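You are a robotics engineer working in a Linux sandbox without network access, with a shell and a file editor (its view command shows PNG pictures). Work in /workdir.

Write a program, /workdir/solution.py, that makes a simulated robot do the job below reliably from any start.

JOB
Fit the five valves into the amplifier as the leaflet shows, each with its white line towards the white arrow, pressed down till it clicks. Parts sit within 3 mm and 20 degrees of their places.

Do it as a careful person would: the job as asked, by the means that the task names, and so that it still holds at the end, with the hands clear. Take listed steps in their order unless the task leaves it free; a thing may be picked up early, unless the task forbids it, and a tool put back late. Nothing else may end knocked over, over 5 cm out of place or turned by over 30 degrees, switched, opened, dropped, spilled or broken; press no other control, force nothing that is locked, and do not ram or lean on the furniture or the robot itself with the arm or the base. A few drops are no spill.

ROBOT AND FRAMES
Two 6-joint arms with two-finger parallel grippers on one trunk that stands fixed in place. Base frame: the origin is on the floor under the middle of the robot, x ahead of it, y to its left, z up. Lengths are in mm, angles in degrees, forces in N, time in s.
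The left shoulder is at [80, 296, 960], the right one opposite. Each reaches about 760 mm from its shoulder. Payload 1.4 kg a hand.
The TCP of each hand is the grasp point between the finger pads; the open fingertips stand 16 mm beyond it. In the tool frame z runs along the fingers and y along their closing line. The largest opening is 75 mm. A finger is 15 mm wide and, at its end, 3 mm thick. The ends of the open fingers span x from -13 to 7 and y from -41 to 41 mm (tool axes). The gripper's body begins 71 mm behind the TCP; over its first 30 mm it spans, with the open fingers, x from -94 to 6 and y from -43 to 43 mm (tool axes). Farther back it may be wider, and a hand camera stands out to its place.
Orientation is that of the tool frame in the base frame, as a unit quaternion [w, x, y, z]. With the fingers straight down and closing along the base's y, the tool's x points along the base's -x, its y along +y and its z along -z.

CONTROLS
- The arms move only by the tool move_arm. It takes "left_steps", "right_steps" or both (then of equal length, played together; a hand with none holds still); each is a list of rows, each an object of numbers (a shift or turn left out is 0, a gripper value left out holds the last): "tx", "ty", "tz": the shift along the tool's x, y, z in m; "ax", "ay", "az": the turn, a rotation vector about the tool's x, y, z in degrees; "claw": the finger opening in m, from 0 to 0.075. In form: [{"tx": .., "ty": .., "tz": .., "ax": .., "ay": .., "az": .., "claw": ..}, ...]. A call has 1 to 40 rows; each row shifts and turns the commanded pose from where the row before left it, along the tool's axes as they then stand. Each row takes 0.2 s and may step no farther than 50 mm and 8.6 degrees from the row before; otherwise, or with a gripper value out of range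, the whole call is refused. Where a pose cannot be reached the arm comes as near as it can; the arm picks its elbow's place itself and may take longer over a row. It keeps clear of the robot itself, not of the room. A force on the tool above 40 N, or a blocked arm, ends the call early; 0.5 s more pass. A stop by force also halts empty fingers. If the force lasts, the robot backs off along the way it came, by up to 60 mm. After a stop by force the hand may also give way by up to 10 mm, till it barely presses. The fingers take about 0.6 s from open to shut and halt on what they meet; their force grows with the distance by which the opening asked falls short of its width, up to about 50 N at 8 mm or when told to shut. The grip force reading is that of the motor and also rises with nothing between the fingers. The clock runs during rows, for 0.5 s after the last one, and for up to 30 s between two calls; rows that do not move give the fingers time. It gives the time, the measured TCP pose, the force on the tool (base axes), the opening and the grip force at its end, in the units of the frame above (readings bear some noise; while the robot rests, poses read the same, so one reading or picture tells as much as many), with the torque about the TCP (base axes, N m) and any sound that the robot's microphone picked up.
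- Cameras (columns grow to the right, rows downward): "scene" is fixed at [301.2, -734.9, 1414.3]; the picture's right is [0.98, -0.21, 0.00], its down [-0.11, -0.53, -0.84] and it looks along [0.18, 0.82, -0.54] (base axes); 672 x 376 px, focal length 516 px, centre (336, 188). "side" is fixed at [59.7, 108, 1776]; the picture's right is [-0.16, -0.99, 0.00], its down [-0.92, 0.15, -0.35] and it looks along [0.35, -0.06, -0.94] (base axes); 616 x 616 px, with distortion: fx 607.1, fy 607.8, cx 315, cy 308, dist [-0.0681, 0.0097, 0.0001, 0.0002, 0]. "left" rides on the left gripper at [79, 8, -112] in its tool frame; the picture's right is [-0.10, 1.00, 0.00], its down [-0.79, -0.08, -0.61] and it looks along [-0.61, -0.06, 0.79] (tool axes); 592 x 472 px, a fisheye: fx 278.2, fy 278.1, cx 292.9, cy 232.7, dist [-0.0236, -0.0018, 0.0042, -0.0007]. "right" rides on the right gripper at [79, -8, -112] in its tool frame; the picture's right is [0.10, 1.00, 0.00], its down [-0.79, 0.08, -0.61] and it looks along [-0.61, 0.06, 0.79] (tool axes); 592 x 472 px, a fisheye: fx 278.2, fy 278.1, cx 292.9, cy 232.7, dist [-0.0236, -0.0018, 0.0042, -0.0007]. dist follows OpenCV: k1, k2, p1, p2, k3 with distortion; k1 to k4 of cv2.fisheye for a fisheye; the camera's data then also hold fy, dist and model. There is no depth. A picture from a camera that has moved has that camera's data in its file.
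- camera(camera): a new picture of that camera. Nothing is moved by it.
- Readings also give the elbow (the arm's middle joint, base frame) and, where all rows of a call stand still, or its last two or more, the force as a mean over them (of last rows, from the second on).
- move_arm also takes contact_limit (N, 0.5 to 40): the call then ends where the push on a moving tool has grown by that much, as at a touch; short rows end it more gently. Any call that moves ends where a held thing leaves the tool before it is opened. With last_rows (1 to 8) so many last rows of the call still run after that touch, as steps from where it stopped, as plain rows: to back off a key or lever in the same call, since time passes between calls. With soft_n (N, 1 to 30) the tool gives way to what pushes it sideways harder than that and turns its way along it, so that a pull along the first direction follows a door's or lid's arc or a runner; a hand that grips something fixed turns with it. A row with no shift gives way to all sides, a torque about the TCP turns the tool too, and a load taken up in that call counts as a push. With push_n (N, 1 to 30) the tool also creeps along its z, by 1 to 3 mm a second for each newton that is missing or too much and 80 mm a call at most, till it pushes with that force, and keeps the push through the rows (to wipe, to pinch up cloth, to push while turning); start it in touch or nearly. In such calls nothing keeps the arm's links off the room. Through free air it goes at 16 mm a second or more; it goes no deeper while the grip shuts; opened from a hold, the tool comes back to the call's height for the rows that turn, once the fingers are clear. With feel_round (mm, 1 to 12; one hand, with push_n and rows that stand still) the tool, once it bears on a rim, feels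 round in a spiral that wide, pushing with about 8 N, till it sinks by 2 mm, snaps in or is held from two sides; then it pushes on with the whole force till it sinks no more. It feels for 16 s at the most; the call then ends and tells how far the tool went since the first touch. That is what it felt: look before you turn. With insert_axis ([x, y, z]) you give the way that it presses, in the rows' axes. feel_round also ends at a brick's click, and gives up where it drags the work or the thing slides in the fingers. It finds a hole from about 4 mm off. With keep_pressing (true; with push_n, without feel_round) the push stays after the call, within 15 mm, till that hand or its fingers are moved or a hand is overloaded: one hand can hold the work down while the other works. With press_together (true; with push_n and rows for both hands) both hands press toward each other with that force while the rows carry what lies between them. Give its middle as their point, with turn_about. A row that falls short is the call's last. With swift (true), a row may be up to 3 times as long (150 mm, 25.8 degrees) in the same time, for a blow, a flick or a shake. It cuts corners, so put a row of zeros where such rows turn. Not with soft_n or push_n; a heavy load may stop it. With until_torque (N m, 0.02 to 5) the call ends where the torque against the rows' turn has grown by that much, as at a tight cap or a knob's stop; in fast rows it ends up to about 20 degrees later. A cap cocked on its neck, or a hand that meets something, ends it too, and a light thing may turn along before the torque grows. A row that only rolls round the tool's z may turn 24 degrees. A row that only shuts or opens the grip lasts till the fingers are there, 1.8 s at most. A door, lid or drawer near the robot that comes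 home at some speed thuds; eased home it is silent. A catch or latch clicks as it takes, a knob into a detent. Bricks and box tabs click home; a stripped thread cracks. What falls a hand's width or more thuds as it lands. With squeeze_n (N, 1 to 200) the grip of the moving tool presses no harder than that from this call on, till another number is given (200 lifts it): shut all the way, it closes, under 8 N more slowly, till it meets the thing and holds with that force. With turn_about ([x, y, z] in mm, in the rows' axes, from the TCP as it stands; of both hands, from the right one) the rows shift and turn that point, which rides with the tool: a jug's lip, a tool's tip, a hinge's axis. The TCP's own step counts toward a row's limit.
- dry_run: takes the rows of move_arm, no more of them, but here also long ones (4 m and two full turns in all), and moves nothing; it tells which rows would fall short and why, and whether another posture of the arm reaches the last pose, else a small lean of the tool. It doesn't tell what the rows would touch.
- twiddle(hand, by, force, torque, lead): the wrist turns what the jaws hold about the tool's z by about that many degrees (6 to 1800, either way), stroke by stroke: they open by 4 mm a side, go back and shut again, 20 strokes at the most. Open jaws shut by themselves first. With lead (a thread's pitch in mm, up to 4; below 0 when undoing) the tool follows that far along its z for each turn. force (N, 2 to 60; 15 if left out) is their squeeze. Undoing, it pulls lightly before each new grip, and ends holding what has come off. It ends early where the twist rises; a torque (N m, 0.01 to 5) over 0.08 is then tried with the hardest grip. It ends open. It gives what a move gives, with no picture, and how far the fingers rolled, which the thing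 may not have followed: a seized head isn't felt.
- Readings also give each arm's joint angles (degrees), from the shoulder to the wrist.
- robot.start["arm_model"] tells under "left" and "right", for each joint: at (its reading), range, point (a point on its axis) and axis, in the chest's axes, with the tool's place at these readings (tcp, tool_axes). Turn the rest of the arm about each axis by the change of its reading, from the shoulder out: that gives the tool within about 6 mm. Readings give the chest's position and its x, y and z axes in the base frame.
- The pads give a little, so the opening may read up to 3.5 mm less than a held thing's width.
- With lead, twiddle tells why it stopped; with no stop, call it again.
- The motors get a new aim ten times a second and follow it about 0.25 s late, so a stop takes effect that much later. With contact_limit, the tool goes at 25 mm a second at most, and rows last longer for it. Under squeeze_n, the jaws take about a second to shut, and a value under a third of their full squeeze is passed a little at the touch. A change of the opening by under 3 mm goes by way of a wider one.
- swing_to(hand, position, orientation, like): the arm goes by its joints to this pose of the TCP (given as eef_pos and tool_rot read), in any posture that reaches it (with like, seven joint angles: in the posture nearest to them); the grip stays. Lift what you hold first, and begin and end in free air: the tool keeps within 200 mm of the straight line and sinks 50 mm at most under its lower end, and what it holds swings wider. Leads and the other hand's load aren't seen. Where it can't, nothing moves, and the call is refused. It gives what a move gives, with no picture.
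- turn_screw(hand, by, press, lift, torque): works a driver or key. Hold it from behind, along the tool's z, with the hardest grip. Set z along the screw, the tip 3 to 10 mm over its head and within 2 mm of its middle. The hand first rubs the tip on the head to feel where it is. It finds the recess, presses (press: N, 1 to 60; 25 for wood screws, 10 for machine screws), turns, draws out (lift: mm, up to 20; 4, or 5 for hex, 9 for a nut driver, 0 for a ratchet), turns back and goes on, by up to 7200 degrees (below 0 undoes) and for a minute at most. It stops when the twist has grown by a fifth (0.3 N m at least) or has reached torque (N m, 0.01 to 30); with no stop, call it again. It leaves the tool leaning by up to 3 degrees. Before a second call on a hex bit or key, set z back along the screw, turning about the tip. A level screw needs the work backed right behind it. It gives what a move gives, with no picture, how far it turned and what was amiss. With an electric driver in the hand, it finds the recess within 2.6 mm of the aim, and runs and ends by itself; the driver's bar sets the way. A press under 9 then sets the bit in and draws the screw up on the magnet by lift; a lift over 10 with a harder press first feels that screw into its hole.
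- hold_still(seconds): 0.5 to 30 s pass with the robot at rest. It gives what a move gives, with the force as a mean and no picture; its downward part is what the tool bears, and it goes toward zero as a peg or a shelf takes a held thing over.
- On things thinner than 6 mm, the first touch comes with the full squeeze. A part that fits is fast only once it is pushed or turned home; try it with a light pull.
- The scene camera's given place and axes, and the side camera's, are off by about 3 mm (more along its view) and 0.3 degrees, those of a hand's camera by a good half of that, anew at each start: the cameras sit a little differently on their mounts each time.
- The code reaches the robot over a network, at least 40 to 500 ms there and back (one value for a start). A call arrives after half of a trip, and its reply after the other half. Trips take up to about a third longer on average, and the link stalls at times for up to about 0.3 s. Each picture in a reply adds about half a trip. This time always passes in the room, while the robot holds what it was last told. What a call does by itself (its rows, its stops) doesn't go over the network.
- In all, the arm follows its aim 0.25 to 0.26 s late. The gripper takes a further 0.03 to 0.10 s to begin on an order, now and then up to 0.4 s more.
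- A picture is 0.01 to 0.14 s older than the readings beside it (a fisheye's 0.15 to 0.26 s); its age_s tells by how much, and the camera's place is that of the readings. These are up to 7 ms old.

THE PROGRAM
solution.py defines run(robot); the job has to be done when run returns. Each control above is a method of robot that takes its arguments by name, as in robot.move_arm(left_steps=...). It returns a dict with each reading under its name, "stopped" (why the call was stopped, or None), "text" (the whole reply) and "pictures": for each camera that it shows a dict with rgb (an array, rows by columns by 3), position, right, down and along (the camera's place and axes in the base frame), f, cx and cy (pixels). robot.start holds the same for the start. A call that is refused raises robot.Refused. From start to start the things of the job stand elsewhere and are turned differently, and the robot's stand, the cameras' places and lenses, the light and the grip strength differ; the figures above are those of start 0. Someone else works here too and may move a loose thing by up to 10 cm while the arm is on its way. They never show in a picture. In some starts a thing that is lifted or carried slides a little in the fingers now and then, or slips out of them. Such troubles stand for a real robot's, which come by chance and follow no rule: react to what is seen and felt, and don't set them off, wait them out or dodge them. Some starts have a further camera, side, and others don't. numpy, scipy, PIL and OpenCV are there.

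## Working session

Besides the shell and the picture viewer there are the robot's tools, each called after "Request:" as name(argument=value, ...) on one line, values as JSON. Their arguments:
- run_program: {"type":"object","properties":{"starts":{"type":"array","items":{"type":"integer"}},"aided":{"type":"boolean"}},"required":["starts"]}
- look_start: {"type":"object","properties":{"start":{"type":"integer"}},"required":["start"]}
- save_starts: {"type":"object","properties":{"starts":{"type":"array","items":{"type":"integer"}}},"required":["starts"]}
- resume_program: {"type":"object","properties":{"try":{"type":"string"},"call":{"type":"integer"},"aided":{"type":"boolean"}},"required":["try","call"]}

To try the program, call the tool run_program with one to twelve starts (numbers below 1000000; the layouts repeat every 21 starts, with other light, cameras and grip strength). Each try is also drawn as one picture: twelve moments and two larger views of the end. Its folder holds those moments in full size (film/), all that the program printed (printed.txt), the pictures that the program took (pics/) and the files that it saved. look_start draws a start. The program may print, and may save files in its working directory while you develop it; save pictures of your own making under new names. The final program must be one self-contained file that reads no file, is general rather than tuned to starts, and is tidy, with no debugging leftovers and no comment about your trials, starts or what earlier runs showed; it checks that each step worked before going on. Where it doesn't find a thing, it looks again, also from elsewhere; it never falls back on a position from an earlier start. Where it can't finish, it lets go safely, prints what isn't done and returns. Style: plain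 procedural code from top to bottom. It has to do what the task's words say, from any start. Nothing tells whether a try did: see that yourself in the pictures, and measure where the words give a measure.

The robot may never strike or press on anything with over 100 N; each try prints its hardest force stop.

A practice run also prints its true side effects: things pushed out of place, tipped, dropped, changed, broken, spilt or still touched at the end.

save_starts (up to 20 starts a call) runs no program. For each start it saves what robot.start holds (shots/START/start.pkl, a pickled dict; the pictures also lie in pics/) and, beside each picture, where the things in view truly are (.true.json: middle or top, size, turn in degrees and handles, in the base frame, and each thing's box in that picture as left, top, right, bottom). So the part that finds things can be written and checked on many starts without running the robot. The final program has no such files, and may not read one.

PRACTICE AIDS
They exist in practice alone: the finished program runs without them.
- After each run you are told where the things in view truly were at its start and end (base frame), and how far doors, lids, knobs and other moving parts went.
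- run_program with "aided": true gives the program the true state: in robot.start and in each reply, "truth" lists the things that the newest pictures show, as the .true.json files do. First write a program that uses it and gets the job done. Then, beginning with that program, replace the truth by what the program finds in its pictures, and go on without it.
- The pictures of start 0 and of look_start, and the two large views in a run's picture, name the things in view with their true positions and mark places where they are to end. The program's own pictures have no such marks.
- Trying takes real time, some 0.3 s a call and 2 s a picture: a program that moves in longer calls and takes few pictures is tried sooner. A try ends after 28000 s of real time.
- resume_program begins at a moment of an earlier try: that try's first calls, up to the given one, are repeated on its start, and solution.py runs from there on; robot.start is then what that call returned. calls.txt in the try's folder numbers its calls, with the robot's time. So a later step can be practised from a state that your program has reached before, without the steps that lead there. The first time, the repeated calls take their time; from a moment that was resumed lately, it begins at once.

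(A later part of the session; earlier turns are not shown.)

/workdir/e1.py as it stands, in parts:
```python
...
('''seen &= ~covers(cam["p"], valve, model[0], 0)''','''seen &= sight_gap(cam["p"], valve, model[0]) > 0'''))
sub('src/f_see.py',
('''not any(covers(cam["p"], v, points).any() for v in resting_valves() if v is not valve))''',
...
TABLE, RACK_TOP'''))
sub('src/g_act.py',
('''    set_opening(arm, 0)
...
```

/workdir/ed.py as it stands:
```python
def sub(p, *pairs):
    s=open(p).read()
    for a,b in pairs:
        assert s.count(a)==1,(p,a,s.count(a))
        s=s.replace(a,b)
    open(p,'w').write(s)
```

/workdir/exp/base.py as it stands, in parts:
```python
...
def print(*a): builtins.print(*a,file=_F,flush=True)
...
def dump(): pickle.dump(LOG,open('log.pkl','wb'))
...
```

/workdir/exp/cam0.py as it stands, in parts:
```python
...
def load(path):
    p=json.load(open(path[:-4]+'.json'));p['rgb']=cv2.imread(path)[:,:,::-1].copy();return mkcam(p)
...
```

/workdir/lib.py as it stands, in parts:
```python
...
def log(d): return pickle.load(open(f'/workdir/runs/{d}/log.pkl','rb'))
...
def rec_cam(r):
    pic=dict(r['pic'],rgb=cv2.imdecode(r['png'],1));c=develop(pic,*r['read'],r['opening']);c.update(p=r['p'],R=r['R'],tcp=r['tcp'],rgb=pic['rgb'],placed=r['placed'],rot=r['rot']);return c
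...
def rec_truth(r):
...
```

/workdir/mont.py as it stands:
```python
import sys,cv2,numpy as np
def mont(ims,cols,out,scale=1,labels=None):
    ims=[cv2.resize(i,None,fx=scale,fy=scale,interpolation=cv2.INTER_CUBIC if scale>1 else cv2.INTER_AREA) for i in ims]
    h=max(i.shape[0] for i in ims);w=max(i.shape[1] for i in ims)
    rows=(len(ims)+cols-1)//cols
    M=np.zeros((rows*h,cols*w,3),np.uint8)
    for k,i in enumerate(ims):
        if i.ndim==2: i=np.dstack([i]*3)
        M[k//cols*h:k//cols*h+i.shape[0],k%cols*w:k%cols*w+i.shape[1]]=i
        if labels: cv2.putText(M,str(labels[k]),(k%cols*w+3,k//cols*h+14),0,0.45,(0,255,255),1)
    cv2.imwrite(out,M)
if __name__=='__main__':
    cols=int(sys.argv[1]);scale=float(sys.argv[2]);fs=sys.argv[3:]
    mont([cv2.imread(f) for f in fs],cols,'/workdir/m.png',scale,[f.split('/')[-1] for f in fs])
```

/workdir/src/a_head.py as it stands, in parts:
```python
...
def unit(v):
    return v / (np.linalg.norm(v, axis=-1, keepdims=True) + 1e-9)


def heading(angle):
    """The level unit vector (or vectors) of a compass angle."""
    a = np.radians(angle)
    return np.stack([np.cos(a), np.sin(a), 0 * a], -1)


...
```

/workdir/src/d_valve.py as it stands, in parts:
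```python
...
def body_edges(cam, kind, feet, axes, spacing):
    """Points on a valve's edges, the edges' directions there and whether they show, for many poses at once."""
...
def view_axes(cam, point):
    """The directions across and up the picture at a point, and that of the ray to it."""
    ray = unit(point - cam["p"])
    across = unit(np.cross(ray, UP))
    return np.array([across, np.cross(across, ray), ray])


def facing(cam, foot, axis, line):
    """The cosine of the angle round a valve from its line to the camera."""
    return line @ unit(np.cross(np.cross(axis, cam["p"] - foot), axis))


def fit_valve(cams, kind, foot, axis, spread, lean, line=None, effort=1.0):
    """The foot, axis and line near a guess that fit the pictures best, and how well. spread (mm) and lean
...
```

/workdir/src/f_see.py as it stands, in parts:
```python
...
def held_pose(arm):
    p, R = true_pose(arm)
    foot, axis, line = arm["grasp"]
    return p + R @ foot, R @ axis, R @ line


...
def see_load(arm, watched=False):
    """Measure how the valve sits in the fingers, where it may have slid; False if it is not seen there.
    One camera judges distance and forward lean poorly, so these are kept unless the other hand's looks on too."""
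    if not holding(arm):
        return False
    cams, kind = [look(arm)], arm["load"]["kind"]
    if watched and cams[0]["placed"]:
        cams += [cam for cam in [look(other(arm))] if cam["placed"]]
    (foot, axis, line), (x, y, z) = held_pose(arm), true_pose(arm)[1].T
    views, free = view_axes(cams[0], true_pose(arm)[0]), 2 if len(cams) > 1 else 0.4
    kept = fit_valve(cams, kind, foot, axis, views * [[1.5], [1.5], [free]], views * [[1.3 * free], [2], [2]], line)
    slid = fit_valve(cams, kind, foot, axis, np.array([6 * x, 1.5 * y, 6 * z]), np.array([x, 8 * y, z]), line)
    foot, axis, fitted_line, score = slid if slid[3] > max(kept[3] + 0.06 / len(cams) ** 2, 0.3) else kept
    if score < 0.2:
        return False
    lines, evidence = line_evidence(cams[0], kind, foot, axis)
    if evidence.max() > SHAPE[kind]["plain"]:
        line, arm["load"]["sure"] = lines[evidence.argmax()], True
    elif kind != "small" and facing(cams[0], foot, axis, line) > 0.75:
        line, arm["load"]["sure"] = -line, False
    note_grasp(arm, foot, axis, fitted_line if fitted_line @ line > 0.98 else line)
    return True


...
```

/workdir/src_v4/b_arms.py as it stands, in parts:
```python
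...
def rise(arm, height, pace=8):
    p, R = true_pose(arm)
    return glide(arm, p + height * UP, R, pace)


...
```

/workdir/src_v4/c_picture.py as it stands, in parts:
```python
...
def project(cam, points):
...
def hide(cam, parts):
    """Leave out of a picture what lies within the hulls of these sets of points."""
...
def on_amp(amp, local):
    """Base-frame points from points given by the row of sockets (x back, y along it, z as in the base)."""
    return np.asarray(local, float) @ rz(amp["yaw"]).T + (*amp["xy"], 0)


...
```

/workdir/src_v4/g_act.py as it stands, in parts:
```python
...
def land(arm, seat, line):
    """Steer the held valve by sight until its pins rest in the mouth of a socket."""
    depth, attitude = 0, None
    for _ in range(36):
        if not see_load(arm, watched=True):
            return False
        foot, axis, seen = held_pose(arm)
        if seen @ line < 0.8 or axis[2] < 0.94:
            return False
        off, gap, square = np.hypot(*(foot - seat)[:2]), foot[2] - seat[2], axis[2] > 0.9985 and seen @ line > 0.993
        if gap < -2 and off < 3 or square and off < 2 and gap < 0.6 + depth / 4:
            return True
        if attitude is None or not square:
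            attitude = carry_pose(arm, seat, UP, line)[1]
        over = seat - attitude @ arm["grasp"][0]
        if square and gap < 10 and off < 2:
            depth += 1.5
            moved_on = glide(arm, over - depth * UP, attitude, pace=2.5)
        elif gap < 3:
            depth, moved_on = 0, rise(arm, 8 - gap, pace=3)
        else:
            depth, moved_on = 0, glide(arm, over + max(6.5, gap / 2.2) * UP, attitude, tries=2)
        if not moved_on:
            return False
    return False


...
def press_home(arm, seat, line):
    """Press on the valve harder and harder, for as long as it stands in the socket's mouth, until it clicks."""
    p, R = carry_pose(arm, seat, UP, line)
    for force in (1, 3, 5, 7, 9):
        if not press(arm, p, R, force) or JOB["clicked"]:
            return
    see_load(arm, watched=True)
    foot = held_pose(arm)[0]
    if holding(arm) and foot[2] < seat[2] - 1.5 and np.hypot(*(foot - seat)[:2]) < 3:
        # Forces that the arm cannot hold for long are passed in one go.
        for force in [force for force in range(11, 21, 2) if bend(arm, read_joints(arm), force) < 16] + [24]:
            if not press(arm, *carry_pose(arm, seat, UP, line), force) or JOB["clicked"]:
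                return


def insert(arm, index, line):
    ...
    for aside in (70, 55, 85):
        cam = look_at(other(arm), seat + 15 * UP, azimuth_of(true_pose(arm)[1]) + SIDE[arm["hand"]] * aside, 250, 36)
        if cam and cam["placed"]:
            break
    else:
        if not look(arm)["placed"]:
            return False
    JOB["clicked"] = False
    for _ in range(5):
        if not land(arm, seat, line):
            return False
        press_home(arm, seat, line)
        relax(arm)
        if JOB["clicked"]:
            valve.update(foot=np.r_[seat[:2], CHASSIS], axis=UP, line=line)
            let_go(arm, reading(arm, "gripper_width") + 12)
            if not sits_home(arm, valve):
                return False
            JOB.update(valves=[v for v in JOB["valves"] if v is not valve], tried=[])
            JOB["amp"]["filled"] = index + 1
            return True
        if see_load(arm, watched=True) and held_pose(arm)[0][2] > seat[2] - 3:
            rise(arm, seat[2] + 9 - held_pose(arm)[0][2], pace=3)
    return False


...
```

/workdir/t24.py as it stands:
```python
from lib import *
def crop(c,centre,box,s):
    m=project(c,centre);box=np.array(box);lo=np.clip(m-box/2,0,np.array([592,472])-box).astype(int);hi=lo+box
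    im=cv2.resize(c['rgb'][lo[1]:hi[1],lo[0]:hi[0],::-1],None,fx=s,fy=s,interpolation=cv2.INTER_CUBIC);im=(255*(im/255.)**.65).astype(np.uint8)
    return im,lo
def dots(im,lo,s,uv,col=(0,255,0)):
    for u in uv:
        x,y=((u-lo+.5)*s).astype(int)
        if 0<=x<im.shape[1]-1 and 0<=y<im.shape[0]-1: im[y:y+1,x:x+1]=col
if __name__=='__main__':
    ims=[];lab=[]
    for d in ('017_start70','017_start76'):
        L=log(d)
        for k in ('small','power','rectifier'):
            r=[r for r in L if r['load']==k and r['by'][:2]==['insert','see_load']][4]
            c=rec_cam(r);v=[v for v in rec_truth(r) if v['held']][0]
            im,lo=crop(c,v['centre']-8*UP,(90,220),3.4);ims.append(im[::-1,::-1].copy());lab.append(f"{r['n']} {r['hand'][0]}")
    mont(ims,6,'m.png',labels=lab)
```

```bash
cd /workdir && python3 - <<'EOF'
from ed import sub
sub('src/f_see.py',("""    elif kind != "small" and facing(cams[0], foot, axis, line) > 0.75:
        line, arm["load"]["sure"] = -line, False
""","""    elif facing(cams[0], foot, axis, line) > 0.75 and evidence[lines @ line > 0.98].max() < SHAPE[kind]["plain"] - 0.14:
        # The line is not where it should be. A small valve's may be too dim to see; a big one's must face away.
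        line, arm["load"]["sure"] = line if kind == "small" else -line, False
"""))
sub('src/g_act.py',("""        if gap < -2 and off < 3 or square and off < 2 and gap < 0.6 + depth / 4:
            return True
""","""        if gap < -2 and off < 3 or square and off < 2 and gap < 0.6 + depth / 4:
            return arm["load"]["sure"]
"""),
('''"""Steer the held valve by sight until its pins rest in the mouth of a socket."""''','''"""Steer the held valve by sight until its pins rest in the mouth of a socket, its line facing the right way."""'''),
("""    for force in (1, 3, 5, 7, 9):
        if not press""","""    for force in (1, 3, 5, 7, 9, 4):  # easing off at last, since a click is not heard while pictures are taken
        if not press"""),
("""    for _ in range(5):
        if not land(arm, seat, line):""","""    for attempt in range(6):
        if not land(arm, seat, line):"""),
("""        if see_load(arm, watched=True) and held_pose(arm)[0][2] > seat[2] - 3:
            rise(arm, seat[2] + 9 - held_pose(arm)[0][2], pace=3)
""","""        # A valve that has entered gets a second push before it is lifted out and set in afresh.
        if see_load(arm, watched=True) and (attempt % 2 or held_pose(arm)[0][2] > seat[2] - 3):
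            rise(arm, seat[2] + 9 - held_pose(arm)[0][2], pace=3)
"""))
EOF
sed -n 226,250p runs/026_start172/log.txt | cut -c1-160 | sed -E 's/ +/ /g'; python3 ins.py 026_start{186,196,197,201,202,203,205,206,208} | cut -c1-60 | awk '{print $2,$3,$5,$7,$9,$11,$12,$14,$15}' | tr '\n' ';'
```

```text
 468.8 insert -> False
 468.8 advance -> False
 468.8 free_hand left
 472.8 free_hand right
 479.6 HEARD pop
 482.6 pic 77 r [518.8 -92.4 891.8] reg15 q0.70 s0.99 [-0.6 1.1 -1.1] [-0.2 0. 0. ]
 482.6 load [-0.8 -0.7 19. ] ax [0.6 0.7] ln -1 [0.49, 0.49] g [26.9 2.3 45.4] w 19.8 err [ 1.8 -0.4 -1. ] tilt 1 z 840 dyaw -1
 482.6 plan_staging right ..
 482.6 plan_staging -> [11.8, '[ 416.3 -138.2 760. ]', '[-1. 0.2 0. ]']
 482.6 put_down right [ 416.3 -138.2 760. ] [0. 0. 1.] [-1. 0.2 0. ]
 491.2 pic 78 r [ 412.4 -140.1 839.6] 
 491.2 load [-107.2 -48.1 -33.5] ax [ 0.7 -0.2] ln -11 [0.48, 0.49] g [27.4 2.3 45.5] w 19.8 err [ 1.4 -1. -3.5] tilt 0 z 790 dyaw -2
 495.3 pic 79 r [ 414.5 -139.9 832. ] 
 495.3 load [-104.5 -48.6 -41. ] ax [0.3 0.1] ln -11 [0.5, 0.5] g [27.5 1.7 45.3] w 19.8 err [ 0.9 -2.4 -3. ] tilt 1 z 782 dyaw -2
 499.4 touch_down right 44
 515.4 let_go right 55.8
 526.5 amp_in_place
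 530.0 pic 80 r [ 449.1 -159.3 947.8] reg35 q0.66 s1.00 [-0.5 1.3 2.7] [-0.2 -0.2 0.2]
 530.0 survey
 543.1 pic 81 l [443.3 116.2 988.7] 
 548.2 pic 82 l [463.3 209.9 989.6] 
 554.1 pic 83 l [274.2 290.4 992.2] 
 560.1 pic 84 l [276.3 61. 990.6] 
 574.2 pic 85 r [ 292.8 -145.9 993.3] 
 574.2 VALVES [('po', [527.0, 229.0, 805.0], 's'), ('po', [377.0, 315.0, 802.0], 's'), ('re', [521.0, 302.0, 816.0], 's'), ('sm', [418.0, -136.0, 788.0], 's')
V1 r 36s 3 1 ('9', '15') 0 ;V2 r 35s 3 1 ('7', '10') 0 ;V3 r 55s 5 1 ('24', '0') 1 ;V4 r 46s 3 1 ('24', '0') 1 ;V5 r 65s 3 1 ('24', '0') 1 ;V1 r 59s 4 1 ('11', '12') 0 ;V2 l 48s 3 1 ('11', '15')  ;V3 r 62s 4 1 ('11', '13')  ;V4 r 54s 3 1 ('13', '14')  ;V5 r 4s None 0 -1 stops FAIL ;V5 r 71s 3 1 ('13', '16')  ;V1 r 40s 4 1 ('9', '10') 0 ;V2 r 40s 4 1 ('7', '8') 0 ;V3 r 46s 4 1 ('11', '12')  ;V4 r 48s 3 1 ('15', '16')  ;V5 r 70s 5 1 ('11', '13')  ;V1 r 49s 3 1 ('9', '9') 0 ;V2 r 122s 21 1 ('9', '12') 0 ;V3 r 65s 8 1 ('13', '13')  ;V4 r 67s 8 1 ('15', '15')  ;V5 r 84s 8 1 ('11', '12')  ;V1 r 40s 3 1 ('5', '6') 0 ;V2 r 63s 5 1 ('11', '14') 0 ;V3 r 62s 4 1 ('13', '14')  ;V4 r 55s 3 1 ('11', '12')  ;V5 r 84s 4 1 ('24', '0') 1 ;V1 r 57s 3 1 ('9', '11') 0 ;V2 l 43s 3 1 ('7', '10') 0 ;V3 r 51s 3 1 ('13', '14')  ;V4 r 55s 3 1 ('15', '14')  ;V5 r 76s 4 1 ('15', '16')  ;V1 l 39s 4 1 ('5', '6') 0 ;V2 l 61s 10 1 ('7', '9') 0 ;V3 r 53s 4 1 ('17', '13')  ;V4 r 58s 5 1 ('24', '0') 1 ;V5 r 77s 6 1 ('24', '0') 1 ;V1 r 41s 4 1 ('9', '11') 0 ;V2 l 42s 5 1 ('5', '8') 0 ;V3 r 50s 4 1 ('13', '13')  ;V4 r 62s 6 1 ('15', '15')  ;V5 r 68s 4 1 ('13', '14')  ;V1 r 40s 3 1 ('9', '11') 0 ;V2 l 42s 3 1 ('9', '13') 0 ;V3 r 62s 4 1 ('15', '15')  ;V4 r 51s 3 1 ('13', '12')  ;V5 r 76s 5 1 ('11', '12')  ;
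```

```bash
cd /workdir && python3 ins.py 026_start201 | cut -c1-40; awk '/insert right 1/{f=1} f&&/ load /{print} f&&/press_home/{exit}' runs/026_start201/log.txt | sed -E 's/ +/ /g' | cut -c1-150
```

```text
201 V1 r L45  49s looks 3 lands 1 click 
201 V2 r L99 122s looks 21 lands 1 click
201 V3 r L230  65s looks 8 lands 1 click
201 V4 r L327  67s looks 8 lands 1 click
201 V5 r L423  84s looks 8 lands 1 click
 304.0 load [-3.9 -7. 26.1] ax [2.4 0.3] ln -4 [0.32, 0.32] g [33.6 -0.7 28.3] w 19.2 err [ 2.7 1.1 -0.9] tilt 1 z 847 dyaw -3
 309.9 load [ 0.3 -0.4 12.1] ax [-1. -1.] ln -2 [0.35, 0.35] g [33.4 -0.7 28.1] w 19.2 err [ 2.2 0.1 -0.9] tilt 4 z 832 dyaw -5
 314.4 load [ 0.3 -1.8 7.3] ax [-1.6 -1.6] ln 1 [0.36, 0.35] g [33.6 -0.8 27.3] w 19.2 err [ 0.8 -0.6 -0.7] tilt 4 z 827 dyaw -2
 318.1 load [ 3.1 1.1 -7.1] ax [-6.8 -7.1] ln 1 [0.3, 0.42] g [35.9 -0.6 34.1] w 19.2 err [ 1.1 -0.4 -6.5] tilt 4 z 819 dyaw -2
 322.3 load [-0.5 -1.8 12.7] ax [-3.8 -4.4] ln 2 [0.37, 0.37] g [32.9 -0.7 26.9] w 19.2 err [-0.1 -2. 0.6] tilt 4 z 831 dyaw -1
 327.4 load [ 1.7 -4. 5.9] ax [1.7 2.2] ln -2 [0.37, 0.37] g [33.9 -0.9 27.3] w 19.2 err [-0.1 -0.9 -0.1] tilt 4 z 825 dyaw -2
 332.1 load [ 0.7 -1.4 6.2] ax [2.4 3.4] ln -2 [0.37, 0.37] g [33.7 -1. 27.6] w 19.2 err [ 1.1 -0.7 -0.9] tilt 4 z 826 dyaw -2
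 337.2 load [-2.2 2.6 8.3] ax [-1.7 -2.3] ln 2 [0.35, 0.34] g [33.5 -0.8 26.3] w 19.2 err [-0.8 -1.6 0.2] tilt 2 z 827 dyaw 0
 341.7 load [-1.6 -0.6 6.5] ax [-2.5 -2.8] ln -1 [0.36, 0.36] g [33.4 -0.9 25.7] w 19.2 err [-1.5 -3. 0.4] tilt 2 z 825 dyaw -3
 346.7 load [ 2.6 -3.4 5.3] ax [0.9 0.9] ln 2 [0.35, 0.35] g [33.2 -0.8 26.5] w 19.2 err [-0.6 -2. 0.2] tilt 4 z 824 dyaw -1
 351.3 load [ 1. -0.3 6.5] ax [1.1 1.1] ln 3 [0.34, 0.34] g [33.8 -0.6 26.4] w 19.2 err [-0.2 -1.8 0.5] tilt 4 z 825 dyaw -1
 355.0 load [ -2.6 -2.6 -16.9] ax [5.9 6.3] ln -2 [0.28, 0.45] g [47.7 -0.6 37.5] w 19.2 err [ -0.4 -1.6 -17.2] tilt 4 z 819 dyaw -6
 359.7 load [-1.3 0.3 21.9] ax [3.3 3.3] ln 0 [0.24, 0.32] g [33.3 -0.6 27.5] w 19.2 err [ 1.6 -0.1 -0.2] tilt 5 z 841 dyaw -4
 364.7 load [-4.6 1.2 10.6] ax [1.8 1.6] ln 3 [0.32, 0.32] g [34.3 -0.7 25.1] w 19.2 err [ 0.5 -1.1 0.6] tilt 2 z 829 dyaw -1
 369.5 load [0.4 3.1 4.4] ax [0.6 0.5] ln 0 [0.33, 0.34] g [33.4 -0.8 28. ] w 19.2 err [ 2. 0.4 -0.6] tilt 2 z 825 dyaw -4
 374.1 load [-2.7 -2.2 6.1] ax [ 0.2 -0.3] ln 1 [0.34, 0.34] g [34.4 -0.7 25.8] w 19.2 err [-0.3 -1.3 0.1] tilt 2 z 825 dyaw -2
 378.8 load [ 1. -1.2 7.4] ax [-0.2 -0.5] ln 1 [0.37, 0.37] g [34.3 -0.8 26.3] w 19.2 err [ 0.2 -1.4 0.4] tilt 2 z 827 dyaw -2
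 382.7 load [ 3.2 -0. 0.5] ax [-0.7 -0.1] ln 1 [0.34, 0.34] g [34.1 -0.6 26.9] w 19.2 err [ 1.2 -0.1 -0.5] tilt 2 z 820 dyaw -2
 386.4 load [ 1.9 -0.7 6.7] ax [0. 0.1] ln 2 [0.37, 0.37] g [34.1 -0.8 26.2] w 19.2 err [ 0.3 -0.7 -0.3] tilt 2 z 826 dyaw -1
 391.1 load [ 0.7 -1.2 6.6] ax [0.3 0. ] ln 0 [0.38, 0.38] g [34.3 -1. 26.4] w 19.2 err [ 0.1 -1.1 -0.4] tilt 2 z 826 dyaw -3
 395.0 load [ 1.8 -0.4 0.3] ax [-0.9 -0.7] ln 0 [0.34, 0.34] g [33.7 -0.8 27. ] w 19.2 err [ 0.7 -0.7 0.2] tilt 2 z 820 dyaw -3
```

```bash
cd /workdir && grep -nE '^ *(318.1|355.0|314.4) pic' runs/026_start201/log.txt | cut -c1-80; cat > t61.py <<'EOF'
from t24 import *
import sys
# stereo pair crops with the fit that the program kept (own picture n, other n+1)
d=sys.argv[1];L=log(d);ims=[];lab=[]
for n in map(int,sys.argv[2:]):
    r=L[n];nx=next(x for x in L[n+1:] if x['hand']==r['hand']);f,a,l=nx['grasp'];f=r['tcp']+r['rot']@f;a=r['rot']@a;k=r['load']
    for q in (r,L[n+1]):
        c=rec_cam(q);z=np.linalg.norm(c['p']-f)/150;box=np.array((110,170) if k=='small' else (140,224))/z;s=360/box[0]
        im,lo=crop(c,r['tcp']-25*UP,box.astype(int),s)
        P,_,sh=body_edges(c,k,f[None],a[None],1.5);dots(im,lo,s,project(c,P[0]));dots(im,lo,s,project(c,P[0])+1/s)
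        ims.append(cv2.resize(im[::-1,::-1].copy(),(360,556)));lab.append(f"{q['n']}")
mont(ims,4,'m.png',labels=lab)
EOF
```

```text
(no output)
```

```bash
cd /workdir && grep -E '^ *(318.1|355.0|314.4) +pic' runs/026_start201/log.txt | sed -E 's/ +/ /g' | cut -c1-80
```

```text
 314.4 pic 41 r [537.9 -91.9 870.5] reg15 q0.69 s0.67 [-0.5 0.4 -0.5] [0.1 0.3 0
 314.4 pic 42 l [489.9 77.7 979.2] reg15 q0.60 s0.98 [-0.1 0.9 1.6] [ 0.1 -0. -0
 318.1 pic 43 r [538.1 -91.5 862.4] reg15 q0.64 s0.66 [ 0.6 -1.8 0.5] [-0.1 -0.2
 318.1 pic 44 l [487. 78.6 983.4] reg15 q0.59 s0.79 [-2.9 0.9 4.3] [0.6 0.2 0.4]
 355.0 pic 59 r [540.4 -86.5 862.8] reg15 q0.70 s0.63 [-0.3 0.9 0.9] [ 0. -0. 0.
 355.0 pic 60 l [489.5 77.2 978.1] reg15 q0.58 s0.86 [ 0.2 -0.6 -0.9] [-0.1 -0.1
```

```bash
cd /workdir && OMP_NUM_THREADS=1 python3 t61.py 026_start201 43 59
```

```text
(no output)
```

View /workdir/m.png

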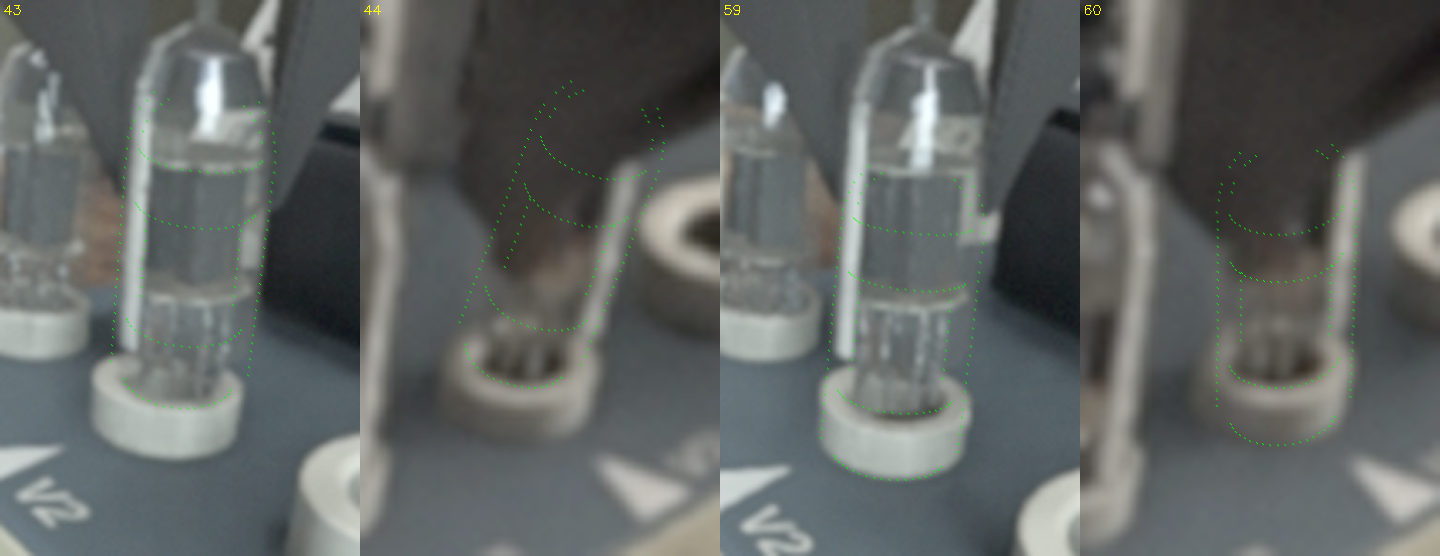

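```bash
cd /workdir && cat > t62.py <<'EOF'
import re,sys,glob,numpy as np
A=lambda s:np.array(s.replace(',',' ').split(),float)
for d in sorted(glob.glob('runs/02[5-9]*/log.txt')+glob.glob('runs/03*/log.txt')):
    pg=None;pe=None
    for i,l in enumerate(open(d)):
        if 'pick_up' in l and '->' not in l: pg=None
        m=re.search(r'load \[(.*?)\] ax \[(.*?)\] ln (\S+) \[(.*?)\] g \[(.*?)\] w (\S+) err \[(.*?)\] tilt (\d+) z (\d+) dyaw (\S+)',l)
        if not m: continue
        f,s,g,e=A(m[1]),A(m[4]),A(m[5]),A(m[7])
        if pg is not None and np.linalg.norm(g-pg)>5 and len(s)==2:
            print(d[5:17],i+1,'foot',f,'sc',s,'dg',(g-pg).round(0),'w',m[6],'err',e,'prev',pe)
        pg,pe=g,e
EOF
python3 t62.py | sed -E 's/ +/ /g' | cut -c1-170 | tail -50
```

```text
025_start172 54 foot [-4.7 -1.3 9.7] sc [0.25 0.27] dg [ 1. -0. -5.] w 19.7 err [-4.2 -2. 3.6] prev [ 1.1 -0.2 -0.6]
025_start172 57 foot [1. 2.5 0.9] sc [0.22 0.27] dg [-1. 0. 5.] w 19.7 err [ 1.3 0. -0.2] prev [-4.2 -2. 3.6]
025_start174 138 foot [-18.9 1.1 5.5] sc [0.3 0.33] dg [ 13. -1. -14.] w 19.7 err [-14.6 1.4 5.2] prev [0. 0.5 0.5]
025_start174 162 foot [-23.8 -0.5 6.5] sc [0.32 0.35] dg [ 5. 0. -5.] w 19.6 err [-15.6 -0.4 8.6] prev [-14.6 -0.8 8.5]
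025_start174 165 foot [-16.8 -0.4 -1.1] sc [0.23 0.23] dg [-3. -0. 8.] w 19.6 err [-10. -0.1 2.8] prev [-15.6 -0.4 8.6]
025_start174 168 foot [-0.5 -0.1 -5.3] sc [0.24 0.31] dg [-8. 0. 15.] w 19.6 err [ 2.2 0.4 -2.5] prev [-10. -0.1 2.8]
025_start183 122 foot [15.2 -2.6 0.9] sc [0.21 0.28] dg [-12. -0. 15.] w 19.7 err [ 11.5 -1.3 -10.1] prev [ 2.3 0.5 -1.1]
025_start183 128 foot [16. -1.8 2.6] sc [0.2 0.23] dg [-0. -0. 5.] w 19.7 err [ 10.9 -0.5 -18. ] prev [ 11.3 -0.1 -12.7]
025_start183 131 foot [10.9 -1.3 12.4] sc [0.19 0.23] dg [ 2. 0. -7.] w 19.7 err [ 10.8 -0.5 -11.2] prev [ 10.9 -0.5 -18. ]
025_start183 134 foot [-12. 3. 16.5] sc [0.19 0.33] dg [ 9. -2. -14.] w 19.7 err [ 3.1 -0.1 -2.4] prev [ 10.8 -0.5 -11.2]
025_start183 143 foot [-7.4 0.4 5.4] sc [0.22 0.25] dg [ 1. -1. -9.] w 19.7 err [-5.2 0.9 5.2] prev [ 2.9 -0.1 -2.2]
025_start183 146 foot [-11.1 2.1 7.3] sc [0.21 0.24] dg [ 7. 1. -4.] w 19.7 err [-14.4 2. 7.2] prev [-5.2 0.9 5.2]
025_start183 149 foot [ 0.1 0.1 -0.6] sc [0.32 0.48] dg [-8. -0. 11.] w 19.7 err [0.1 0.7 0. ] prev [-14.4 2. 7.2]
025_start183 152 foot [ 4.4 0.4 -1.2] sc [0.28 0.34] dg [-1. 1. 7.] w 19.7 err [ 7.6 -1. -7.4] prev [0.1 0.7 0. ]
025_start183 155 foot [ 0.5 1.1 13.4] sc [0.3 0.31] dg [ 3. -1. -7.] w 19.7 err [ 3.2 -0.1 -1.9] prev [ 7.6 -1. -7.4]
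025_start183 167 foot [-7. 0.5 14.1] sc [0.32 0.32] dg [ 3. -0. -9.] w 19.7 err [ 1.3 0.3 -1. ] prev [10.3 -0.7 -6.8]
025_start183 170 foot [12.4 -4.3 -0. ] sc [0.22 0.27] dg [-5. 1. 13.] w 19.7 err [13.3 -1.1 -8. ] prev [ 1.3 0.3 -1. ]
025_start183 173 foot [ 7.4 -3. 11. ] sc [0.27 0.27] dg [ 3. -1. -7.] w 19.7 err [ 8. -0.8 -5. ] prev [13.3 -1.1 -8. ]
025_start183 176 foot [-12.4 0.6 13.5] sc [0.2 0.27] dg [ 8. -1. -12.] w 19.7 err [-2. 0.2 0.3] prev [ 8. -0.8 -5. ]
025_start183 179 foot [14.2 -3.2 1. ] sc [0.2 0.29] dg [-8. 1. 14.] w 19.7 err [ 9.6 -0.5 -5.1] prev [-2. 0.2 0.3]
025_start183 182 foot [ 5.4 -2.8 10.4] sc [0.2 0.24] dg [ 3. -0. -8.] w 19.7 err [ 1.6 -0.2 -0.7] prev [ 9.6 -0.5 -5.1]
025_start183 185 foot [6.1 1.6 1.9] sc [0.23 0.26] dg [-4. 0. 8.] w 19.7 err [ 7.3 -0.3 -5.2] prev [ 1.6 -0.2 -0.7]
025_start183 188 foot [12.1 1.5 3.6] sc [0.25 0.25] dg [-4. 1. 5.] w 19.7 err [11. -0.3 -7.6] prev [ 7.3 -0.3 -5.2]
025_start183 191 foot [-9.4 1.7 14. ] sc [0.34 0.34] dg [ 6. -1. -10.] w 19.7 err [ 3.1 0.2 -2.1] prev [11. -0.3 -7.6]
025_start183 194 foot [ 4.9 -3.7 1.9] sc [0.26 0.28] dg [-1. 0. 5.] w 19.7 err [ 9.2 -0.6 -6.2] prev [ 3.1 0.2 -2.1]
025_start183 200 foot [ 7.6 -2.2 0.7] sc [0.21 0.25] dg [-3. 0. 10.] w 19.7 err [ 15.9 -1.6 -10.3] prev [ 5.8 -0.3 -3.8]
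025_start183 203 foot [ 0. -1.2 12.6] sc [0.2 0.28] dg [ 3. 0. -9.] w 19.7 err [ 8.1 -0.4 -4.4] prev [ 15.9 -1.6 -10.3]
025_start183 206 foot [-5.9 -0.6 13.2] sc [0.28 0.28] dg [ 3. -1. -8.] w 19.7 err [0. 0.5 0.1] prev [ 8.1 -0.4 -4.4]
025_start183 209 foot [6. 2.7 2.4] sc [0.26 0.26] dg [-4. 1. 8.] w 19.7 err [ 7.3 -0.2 -3.7] prev [0. 0.5 0.1]
025_start183 212 foot [10. 2.4 3.8] sc [0.24 0.24] dg [-2. 1. 5.] w 19.7 err [10.8 -0.6 -7.2] prev [ 7.3 -0.2 -3.7]
025_start183 215 foot [-7.4 1.9 14.2] sc [0.22 0.34] dg [ 3. -1. -11.] w 19.7 err [1.6 0.1 0.2] prev [10.8 -0.6 -7.2]
026_start172 355 foot [-0.9 -2. 9.5] sc [0.19 0.52] dg [ 6. 1. 12.] w 27.3 err [ 1.4 -0.1 -0.8] prev [-1.3 -0.6 3.8]
026_start196 66 foot [ 1.6 0.3 -6.9] sc [0.36 0.46] dg [ 3. -0. 6.] w 19.7 err [ 1.4 0.3 -7. ] prev [ 1.7 -0.1 -1.2]
026_start196 119 foot [ 1.4 -0.7 -6.9] sc [0.37 0.44] dg [2. 0. 5.] w 20.1 err [-0. 1.1 -6. ] prev [ 0.6 -0.1 -1.4]
026_start198 262 foot [ 2.1 -1.4 -8.6] sc [0.26 0.34] dg [3. 0. 9.] w 19.6 err [ 2.7 -0.3 -9.6] prev [ 0.7 0.1 -0.5]
026_start198 271 foot [ -2. 0.4 -17.8] sc [0.31 0.33] dg [ 6. -0. -2.] w 19.6 err [ 1. -0.2 -11. ] prev [ 2.7 -0.3 -9.6]
026_start198 367 foot [0.9 4.8 3.6] sc [0.25 0.35] dg [-10. 0. -2.] w 19.5 err [ 4.4 -0.5 -1.4] prev [ 4.3 -0.6 -10.4]
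026_start201 113 foot [ 3.1 1.1 -7.1] sc [0.3 0.42] dg [2. 0. 7.] w 19.2 err [ 1.1 -0.4 -6.5] prev [ 0.8 -0.6 -0.7]
026_start201 116 foot [-0.5 -1.8 12.7] sc [0.37 0.37] dg [-3. -0. -7.] w 19.2 err [-0.1 -2. 0.6] prev [ 1.1 -0.4 -6.5]
026_start201 137 foot [ -2.6 -2.6 -16.9] sc [0.28 0.45] dg [14. 0. 11.] w 19.2 err [ -0.4 -1.6 -17.2] prev [-0.2 -1.8 0.5]
026_start201 140 foot [-1.3 0.3 21.9] sc [0.24 0.32] dg [-14. 0. -10.] w 19.2 err [ 1.6 -0.1 -0.2] prev [ -0.4 -1.6 -17.2]
026_start202 58 foot [ -0.9 -0.4 -11.3] sc [0.32 0.36] dg [5. 0. 8.] w 19.9 err [ 0.8 0.2 -10.3] prev [ 1.2 0.2 -0.7]
026_start203 101 foot [ 0.7 -0.3 -7.4] sc [0.3 0.37] dg [3. 0. 7.] w 19.9 err [ 2.6 -1. -7.4] prev [0.7 1.1 0. ]
026_start208 325 foot [-0.9 -2.4 9.7] sc [0.22 0.49] dg [ 6. -2. 9.] w 40.1 err [ 0.5 0.8 -1.1] prev [-0.9 -0.9 1.1]
026_start209 300 foot [1.3 0.3 8. ] sc [0.32 0.29] dg [-2. 0. 5.] w 19.8 err [ 1.4 0.5 -1. ] prev [-3.4 -0.8 2.9]
```

```bash
cd /workdir && cat t49.py
```

```text
from lib import *
import mock,lib
from collections import defaultdict
m=mock.Mock();begin(m);res=defaultdict(list)
for d in sys.argv[1:]:
    L=log(d);cnt=defaultdict(int)
    for a,b in zip(L,L[1:]):
        if a['load'] and not b['load'] and a['hand']!=b['hand'] and 'see_load' in b['by'] and a['placed'] and b['placed']:
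            cnt[a['filled']]+=1
            if cnt[a['filled']]>(12 if d.endswith('183') and a['filled']==1 else 4): continue
            T=[v for v in rec_truth(a) if v['kind']==a['load']];v=min(T,key=lambda v:np.linalg.norm(v['centre']-a['tcp']))
            JOB['amp']=a['amp'];k=a['load'];JOB['valves']=[x for x in a['valves'] if np.linalg.norm(middle(x)-a['tcp'])>1e9]
            f,ax,l=a['grasp'];f=a['tcp']+a['rot']@f;ax=a['rot']@ax;l=a['rot']@l
            if np.linalg.norm(f+ax*SHAPE[k]['height']/2-v['centre'])>6 or ax[2]<.99: ax=UP;f=v['centre']-UP*SHAPE[k]['height']/2+(2,0,-1);l=unit(l*(1,1,0))
            row=[]
            for mask in (0,1):
                cams=[rec_cam(a),rec_cam(b)]
                if mask:
                    for cam in cams: hide(cam,[hull_points(x) for x in in_front(cam['p'],f) if sight_gap(cam['p'],x,f+20*ax)<40])
                V=view_axes(cams[0],a['tcp']);F,A,_,s=fit_valve(cams,k,f,ax,V*[[1.5],[1.5],[2]],V*[[2.6],[2],[2]],l)
                x,y,z=a['rot'].T;F2,A2,_,s2=fit_valve(cams,k,f,ax,np.array([6*x,1.5*y,6*z]),np.array([x,8*y,z]),l)
                row+=[*(F+A*SHAPE[k]['height']/2-v['centre']),np.degrees(np.arccos(A[2]))-v['tilt'] if 'tilt' in v else 0,s,s2,np.linalg.norm(F2+A2*SHAPE[k]['height']/2-v['centre'])]
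            res[d[-3:],a['filled']+1].append(row)
np.set_printoptions(precision=2,suppress=True,linewidth=170)
for k,r in res.items():
    r=np.array(r)
    if np.abs(r[:,:7]-r[:,7:]).max()>1e-6: print(k,len(r),'x %.1f±%.1f z %.1f s %.2f slid %.2f e%.1f | x %.1f±%.1f z %.1f s %.2f slid %.2f e%.1f'%(r[:,0].mean(),r[:,0].std(),r[:,2].mean(),r[:,4].mean(),r[:,5].mean(),r[:,6].mean(),r[:,7].mean(),r[:,7].std(),r[:,9].mean(),r[:,11].mean(),r[:,12].mean(),r[:,13].mean()))
```

```bash
cd /workdir && cat > t63.py <<'EOF'
from lib import *
from collections import defaultdict
from multiprocessing import Pool
def ring(amp,i,grow=0):
    top,outer,_=RING[ORDER[i]]
    return np.vstack([on_amp(amp,(0,SOCKET_Y[i],z))+(outer+grow)*heading(np.arange(0,360,30)) for z in (CHASSIS,top)])
def work(d):
    L=log(d);cnt=defaultdict(int);out=[]
    for a,b in zip(L,L[1:]):
        if a['load'] and not b['load'] and a['hand']!=b['hand'] and 'see_load' in b['by'] and a['placed'] and b['placed']:
            T=[v for v in rec_truth(a) if v['kind']==a['load']];v=min(T,key=lambda v:np.linalg.norm(v['centre']-a['tcp']));k=a['load']
            gap=v['centre'][2]-SHAPE[k]['height']/2-RING[k][0]
            if gap>9: continue
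            cnt[a['filled']]+=1
            if cnt[a['filled']]>(5 if k=='small' else 2): continue
            f,ax,l=a['grasp'];f=a['tcp']+a['rot']@f;ax=a['rot']@ax;l=a['rot']@l
            if l@v['line']<.95: continue
            if np.linalg.norm(f+ax*SHAPE[k]['height']/2-v['centre'])>5 or ax[2]<.99: ax=UP;f=v['centre']-UP*SHAPE[k]['height']/2+(1,0,-1);l=unit(l*(1,1,0))
            row=[];C=[rec_cam(a),rec_cam(b)]
            for mask in (0,1,2):
                cams=[dict(c) for c in C]
                if mask:
                    for cam in cams:
                        keep=cam['clear'];hide(cam,[ring(a['amp'],a['filled'],.7)]);cam['edges']=cam['edges']*cam['free'][...,None]
                        if mask==2: cam['clear']=keep
                V=view_axes(cams[0],a['tcp']);F,A,_,s=fit_valve(cams,k,f,ax,V*[[1.5],[1.5],[2]],V*[[2.6],[2],[2]],l)
                x,y,z=a['rot'].T;F2,A2,_,s2=fit_valve(cams,k,f,ax,np.array([6*x,1.5*y,6*z]),np.array([x,8*y,z]),l)
                row.append([*(F+A*SHAPE[k]['height']/2-v['centre']),*(F-v['centre'])[:2],np.degrees(np.arccos(A[2]))-v['tilt'],s,s2,np.linalg.norm(F2+A2*SHAPE[k]['height']/2-v['centre'])])
            out.append((d,a['n'],k,gap,row))
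    return out
if __name__=='__main__':
    import os
    R=sum(Pool(2).map(work,sorted(d for d in os.listdir('runs') if d[:3]=='026'),1),[]);pickle.dump(R,open('t63.pkl','wb'))
    np.set_printoptions(precision=2)
    for small in (1,0):
      for lo,hi in ((-20,-3),(-3,3),(3,10)):
        A=np.array([r[4] for r in R if (r[2]=='small')==small and lo<r[3]<=hi]);print('small' if small else 'big',lo,hi,len(A))
        for m in range(3):
            B=A[:,m];print('  mean',B[:,:6].mean(0),'sd',B[:,:6].std(0),'s %.2f'%B[:,6].mean(),'false slid',((B[:,7]>np.maximum(B[:,6]+.015,.3))&(B[:,8]>4.5)).sum())
EOF
time OMP_NUM_THREADS=1 timeout 570 python3 t63.py
```

```text
small -20 -3 10
  mean [ 1.3  -0.02 -1.41  1.14  0.18  0.47] sd [0.72 0.35 0.96 1.02 0.87 1.15] s 0.38 false slid 0
  mean [ 1.43 -0.01 -1.12  1.1   0.69  0.88] sd [0.75 0.3  0.81 0.8  0.71 1.27] s 0.34 false slid 0
  mean [ 1.38  0.09 -0.59  1.85  0.56  0.65] sd [0.53 0.34 0.67 1.05 0.68 1.61] s 0.28 false slid 0
small -3 3 21
  mean [ 0.89  0.14 -0.59  0.9   0.17  0.11] sd [0.74 0.36 0.51 0.92 0.52 0.96] s 0.33 false slid 1
  mean [ 1.12  0.1  -0.65  1.27  0.16  0.29] sd [0.85 0.32 0.54 0.99 0.58 1.11] s 0.37 false slid 0
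  mean [ 1.1   0.1  -0.61  1.24  0.21  0.28] sd [0.86 0.33 0.54 1.   0.62 0.94] s 0.30 false slid 0
small 3 10 26
  mean [ 1.18  0.04 -0.84  0.78 -0.05  0.06] sd [0.7  0.32 0.41 0.69 0.67 1.36] s 0.34 false slid 0
  mean [ 1.22  0.04 -0.81  0.94 -0.04  0.03] sd [0.69 0.28 0.42 0.79 0.59 1.42] s 0.35 false slid 0
  mean [ 1.24  0.03 -0.82  0.91 -0.06  0.09] sd [0.7  0.32 0.42 0.77 0.67 1.38] s 0.33 false slid 0
big -20 -3 9
  mean [ 0.87 -0.05 -1.26  0.82  0.04 -0.9 ] sd [0.44 0.16 0.47 0.56 0.29 0.94] s 0.43 false slid 0
  mean [ 0.97 -0.05 -1.32  0.7   0.03 -0.68] sd [0.53 0.17 0.53 0.83 0.44 1.44] s 0.37 false slid 0
  mean [ 0.89 -0.05 -1.19  0.83  0.1  -0.59] sd [0.53 0.16 0.55 0.83 0.42 1.38] s 0.29 false slid 0
big -3 3 28
  mean [ 1.1  -0.   -1.12  1.22  0.   -0.71] sd [0.66 0.36 0.63 0.81 0.47 0.64] s 0.43 false slid 0
  mean [ 1.16 -0.   -1.29  0.89 -0.16 -0.49] sd [0.64 0.39 0.7  0.78 0.55 0.88] s 0.41 false slid 0
  mean [ 1.14  0.   -1.19  1.07 -0.1  -0.57] sd [0.64 0.38 0.69 0.8  0.52 0.85] s 0.35 false slid 0
big 3 10 32
  mean [ 1.31  0.12 -1.02  1.26  0.02 -0.61] sd [0.63 0.37 0.46 0.89 0.45 0.75] s 0.43 false slid 0
  mean [ 1.36  0.12 -1.17  0.98 -0.11 -0.45] sd [0.64 0.38 0.51 0.88 0.46 0.97] s 0.42 false slid 0
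  mean [ 1.37  0.13 -1.08  1.16 -0.02 -0.44] sd [0.63 0.38 0.49 0.94 0.46 0.89] s 0.38 false slid 0
real	3m42.846s
user	6m32.965s
sys	0m37.756s
```

```bash
cd /workdir && cat > t64.py <<'EOF'
import re,sys,glob,numpy as np
np.set_printoptions(precision=2,suppress=True)
A=lambda s:np.array(s.replace(',',' ').split(),float)
R={}
for d in sys.argv[1:]:
    last=None;idx=None;first=False;hand=None
    for i,l in enumerate(open(f'runs/{d}/log.txt')):
        m=re.search(r' insert (left|right) (\d)',l)
        if m: hand,idx,first=m[1],int(m[2]),True
        m=re.search(r'load \[(.*?)\] ax \[(.*?)\] ln (\S+) \[(.*?)\] g \[(.*?)\] w (\S+) err \[(.*?)\] tilt (\d+) z (\d+) dyaw (\S+)',l)
        if m:
            last=m
            if idx is not None and int(m[9])<=814 and int(m[9])>=812 and abs(A(m[7])[2])<3 and np.hypot(*A(m[1])[:2])<5: R.setdefault('seated %s'%(idx<2),[]).append([*A(m[1])[:2],*A(m[7])])
        if 'press_home' in l and '->' not in l and first:
            first=False
            if abs(A(last[7])[2])<3: R.setdefault('land %s %s'%(idx<2,hand),[]).append([*A(last[1])[:2],*A(last[7])])
for k,v in sorted(R.items()): v=np.array(v);print(k,len(v),'est foot xy, err xyz: mean',v.mean(0),'sd',v.std(0))
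EOF
python3 t64.py $(ls runs | grep -E '^02[56]'); grep -h 'fill_socket\|sits_home' runs/026_start186/log.txt | head -3; python3 - <<'EOF'
import pickle,numpy as np,glob
X=[]
for d in sorted(glob.glob('/workdir/runs/026*')):
    r=pickle.load(open(d+'/log.pkl','rb'))[-1]
    X+=[(np.array(t['centre'][:2])-r['trueamp']).round(2).tolist() for t in r['truth'] if t['name'].endswith('valve') and t['foot_top_z'][0]<815 and t['foot_top_z'][0]>811]
print(X[:15],np.mean([x[0] for x in X]))
EOF
```

```text
land False left 2 est foot xy, err xyz: mean [ 0.35 -0.2   0.7   0.25 -0.55] sd [0.65 0.3  0.   0.05 0.25]
land False right 57 est foot xy, err xyz: mean [-0.15 -0.11  1.29  0.13 -1.18] sd [0.86 0.79 0.64 0.33 0.48]
land True left 11 est foot xy, err xyz: mean [-0.12  0.28  0.11  0.22 -0.29] sd [0.44 0.27 0.68 0.38 0.58]
land True right 29 est foot xy, err xyz: mean [ 0.46  0.18  1.08 -0.09 -0.52] sd [0.81 0.46 0.53 0.38 0.49]
seated True 43 est foot xy, err xyz: mean [ 0.87  0.25  1.    0.03 -0.62] sd [0.79 0.3  0.84 0.3  0.78]
  77.7  fill_socket 0
 210.3     sits_home right ('small', array([627.3, -56.2, 812.8]))
 210.3     sits_home -> True
[[-0.3, 100.0], [-0.3, 58.0], [-0.3, -44.0], [-0.3, 8.0], [-0.3, -97.0], [-0.3, 100.0], [-0.3, 58.0], [-0.3, -44.0], [-1.3, 8.0], [-0.3, -97.0], [0.7, 100.0], [-0.3, 57.0], [-0.3, 8.0], [-0.3, -44.0], [-1.3, -97.0]] -0.5666666666666665
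```

```bash
cd /workdir && cat > t65.py <<'EOF'
from t63 import *
import re
for d,ln in (('196',66),('196',119),('201',113),('201',137),('202',58),('203',101)):
    d='026_start'+d;n=int(re.search(r'pic (\d+)',open(f'runs/{d}/log.txt').read().splitlines()[ln-3])[1]);L=log(d);a,b=L[n],L[n+1];k=a['load']
    v=min([v for v in rec_truth(a) if v['kind']==k],key=lambda v:np.linalg.norm(v['centre']-a['tcp']))
    f,ax,l=a['grasp'];f=a['tcp']+a['rot']@f;ax=a['rot']@ax;l=a['rot']@l
    for mask in (0,1):
        cams=[rec_cam(a),rec_cam(b)]
        if mask:
            for cam in cams: hide(cam,[ring(a['amp'],a['filled'],.7)]);cam['edges']=cam['edges']*cam['free'][...,None]
        V=view_axes(cams[0],a['tcp']);F,A,_,s=fit_valve(cams,k,f,ax,V*[[1.5],[1.5],[2]],V*[[2.6],[2],[2]],l)
        x,y,z=a['rot'].T;F2,A2,_,s2=fit_valve(cams,k,f,ax,np.array([6*x,1.5*y,6*z]),np.array([x,8*y,z]),l)
        print(d,n,mask,'%.2f %.2f'%(s,s2),F+28*A-v['centre'],F2+28*A2-v['centre'])
EOF
OMP_NUM_THREADS=1 python3 t65.py
```

```text
026_start196 29 0 0.38 0.38 [ 1.4  0.3 -0.5] [ 1.9  0.4 -7.5]
026_start196 29 1 0.39 0.39 [ 1.5  0.3 -0.6] [1.4 0.3 0.3]
026_start196 46 0 0.33 0.35 [-0.2  0.8 -0. ] [ 0.2  1.  -6.1]
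026_start196 46 1 0.39 0.39 [-0.2  0.8 -0.2] [-0.2  0.8 -0.1]
026_start201 43 0 0.35 0.35 [ 1.9  0.3 -0.2] [ 2.1  0.5 -6.7]
026_start201 43 1 0.39 0.39 [ 1.9  0.3 -0.5] [ 1.9  0.2 -0.6]
026_start201 59 0 0.32 0.38 [ 0.8  0.2 -0.3] [ -0.4  -1.4 -17.3]
026_start201 59 1 0.34 0.34 [ 0.9  0.4 -0.1] [ 1.   0.5 -0.3]
026_start202 24 0 0.34 0.34 [ 0.4  0.1 -0.8] [ 0.4  0.1 -0.8]
026_start202 24 1 0.38 0.38 [ 0.6  0.2 -0.9] [ 0.5  0.2 -0.9]
026_start203 39 0 0.30 0.31 [ 2.1 -0.5 -1.5] [ 2.8 -1.  -8.1]
026_start203 39 1 0.35 0.35 [ 2.3 -0.6 -1.6] [ 2.3 -0.6 -1.6]
```

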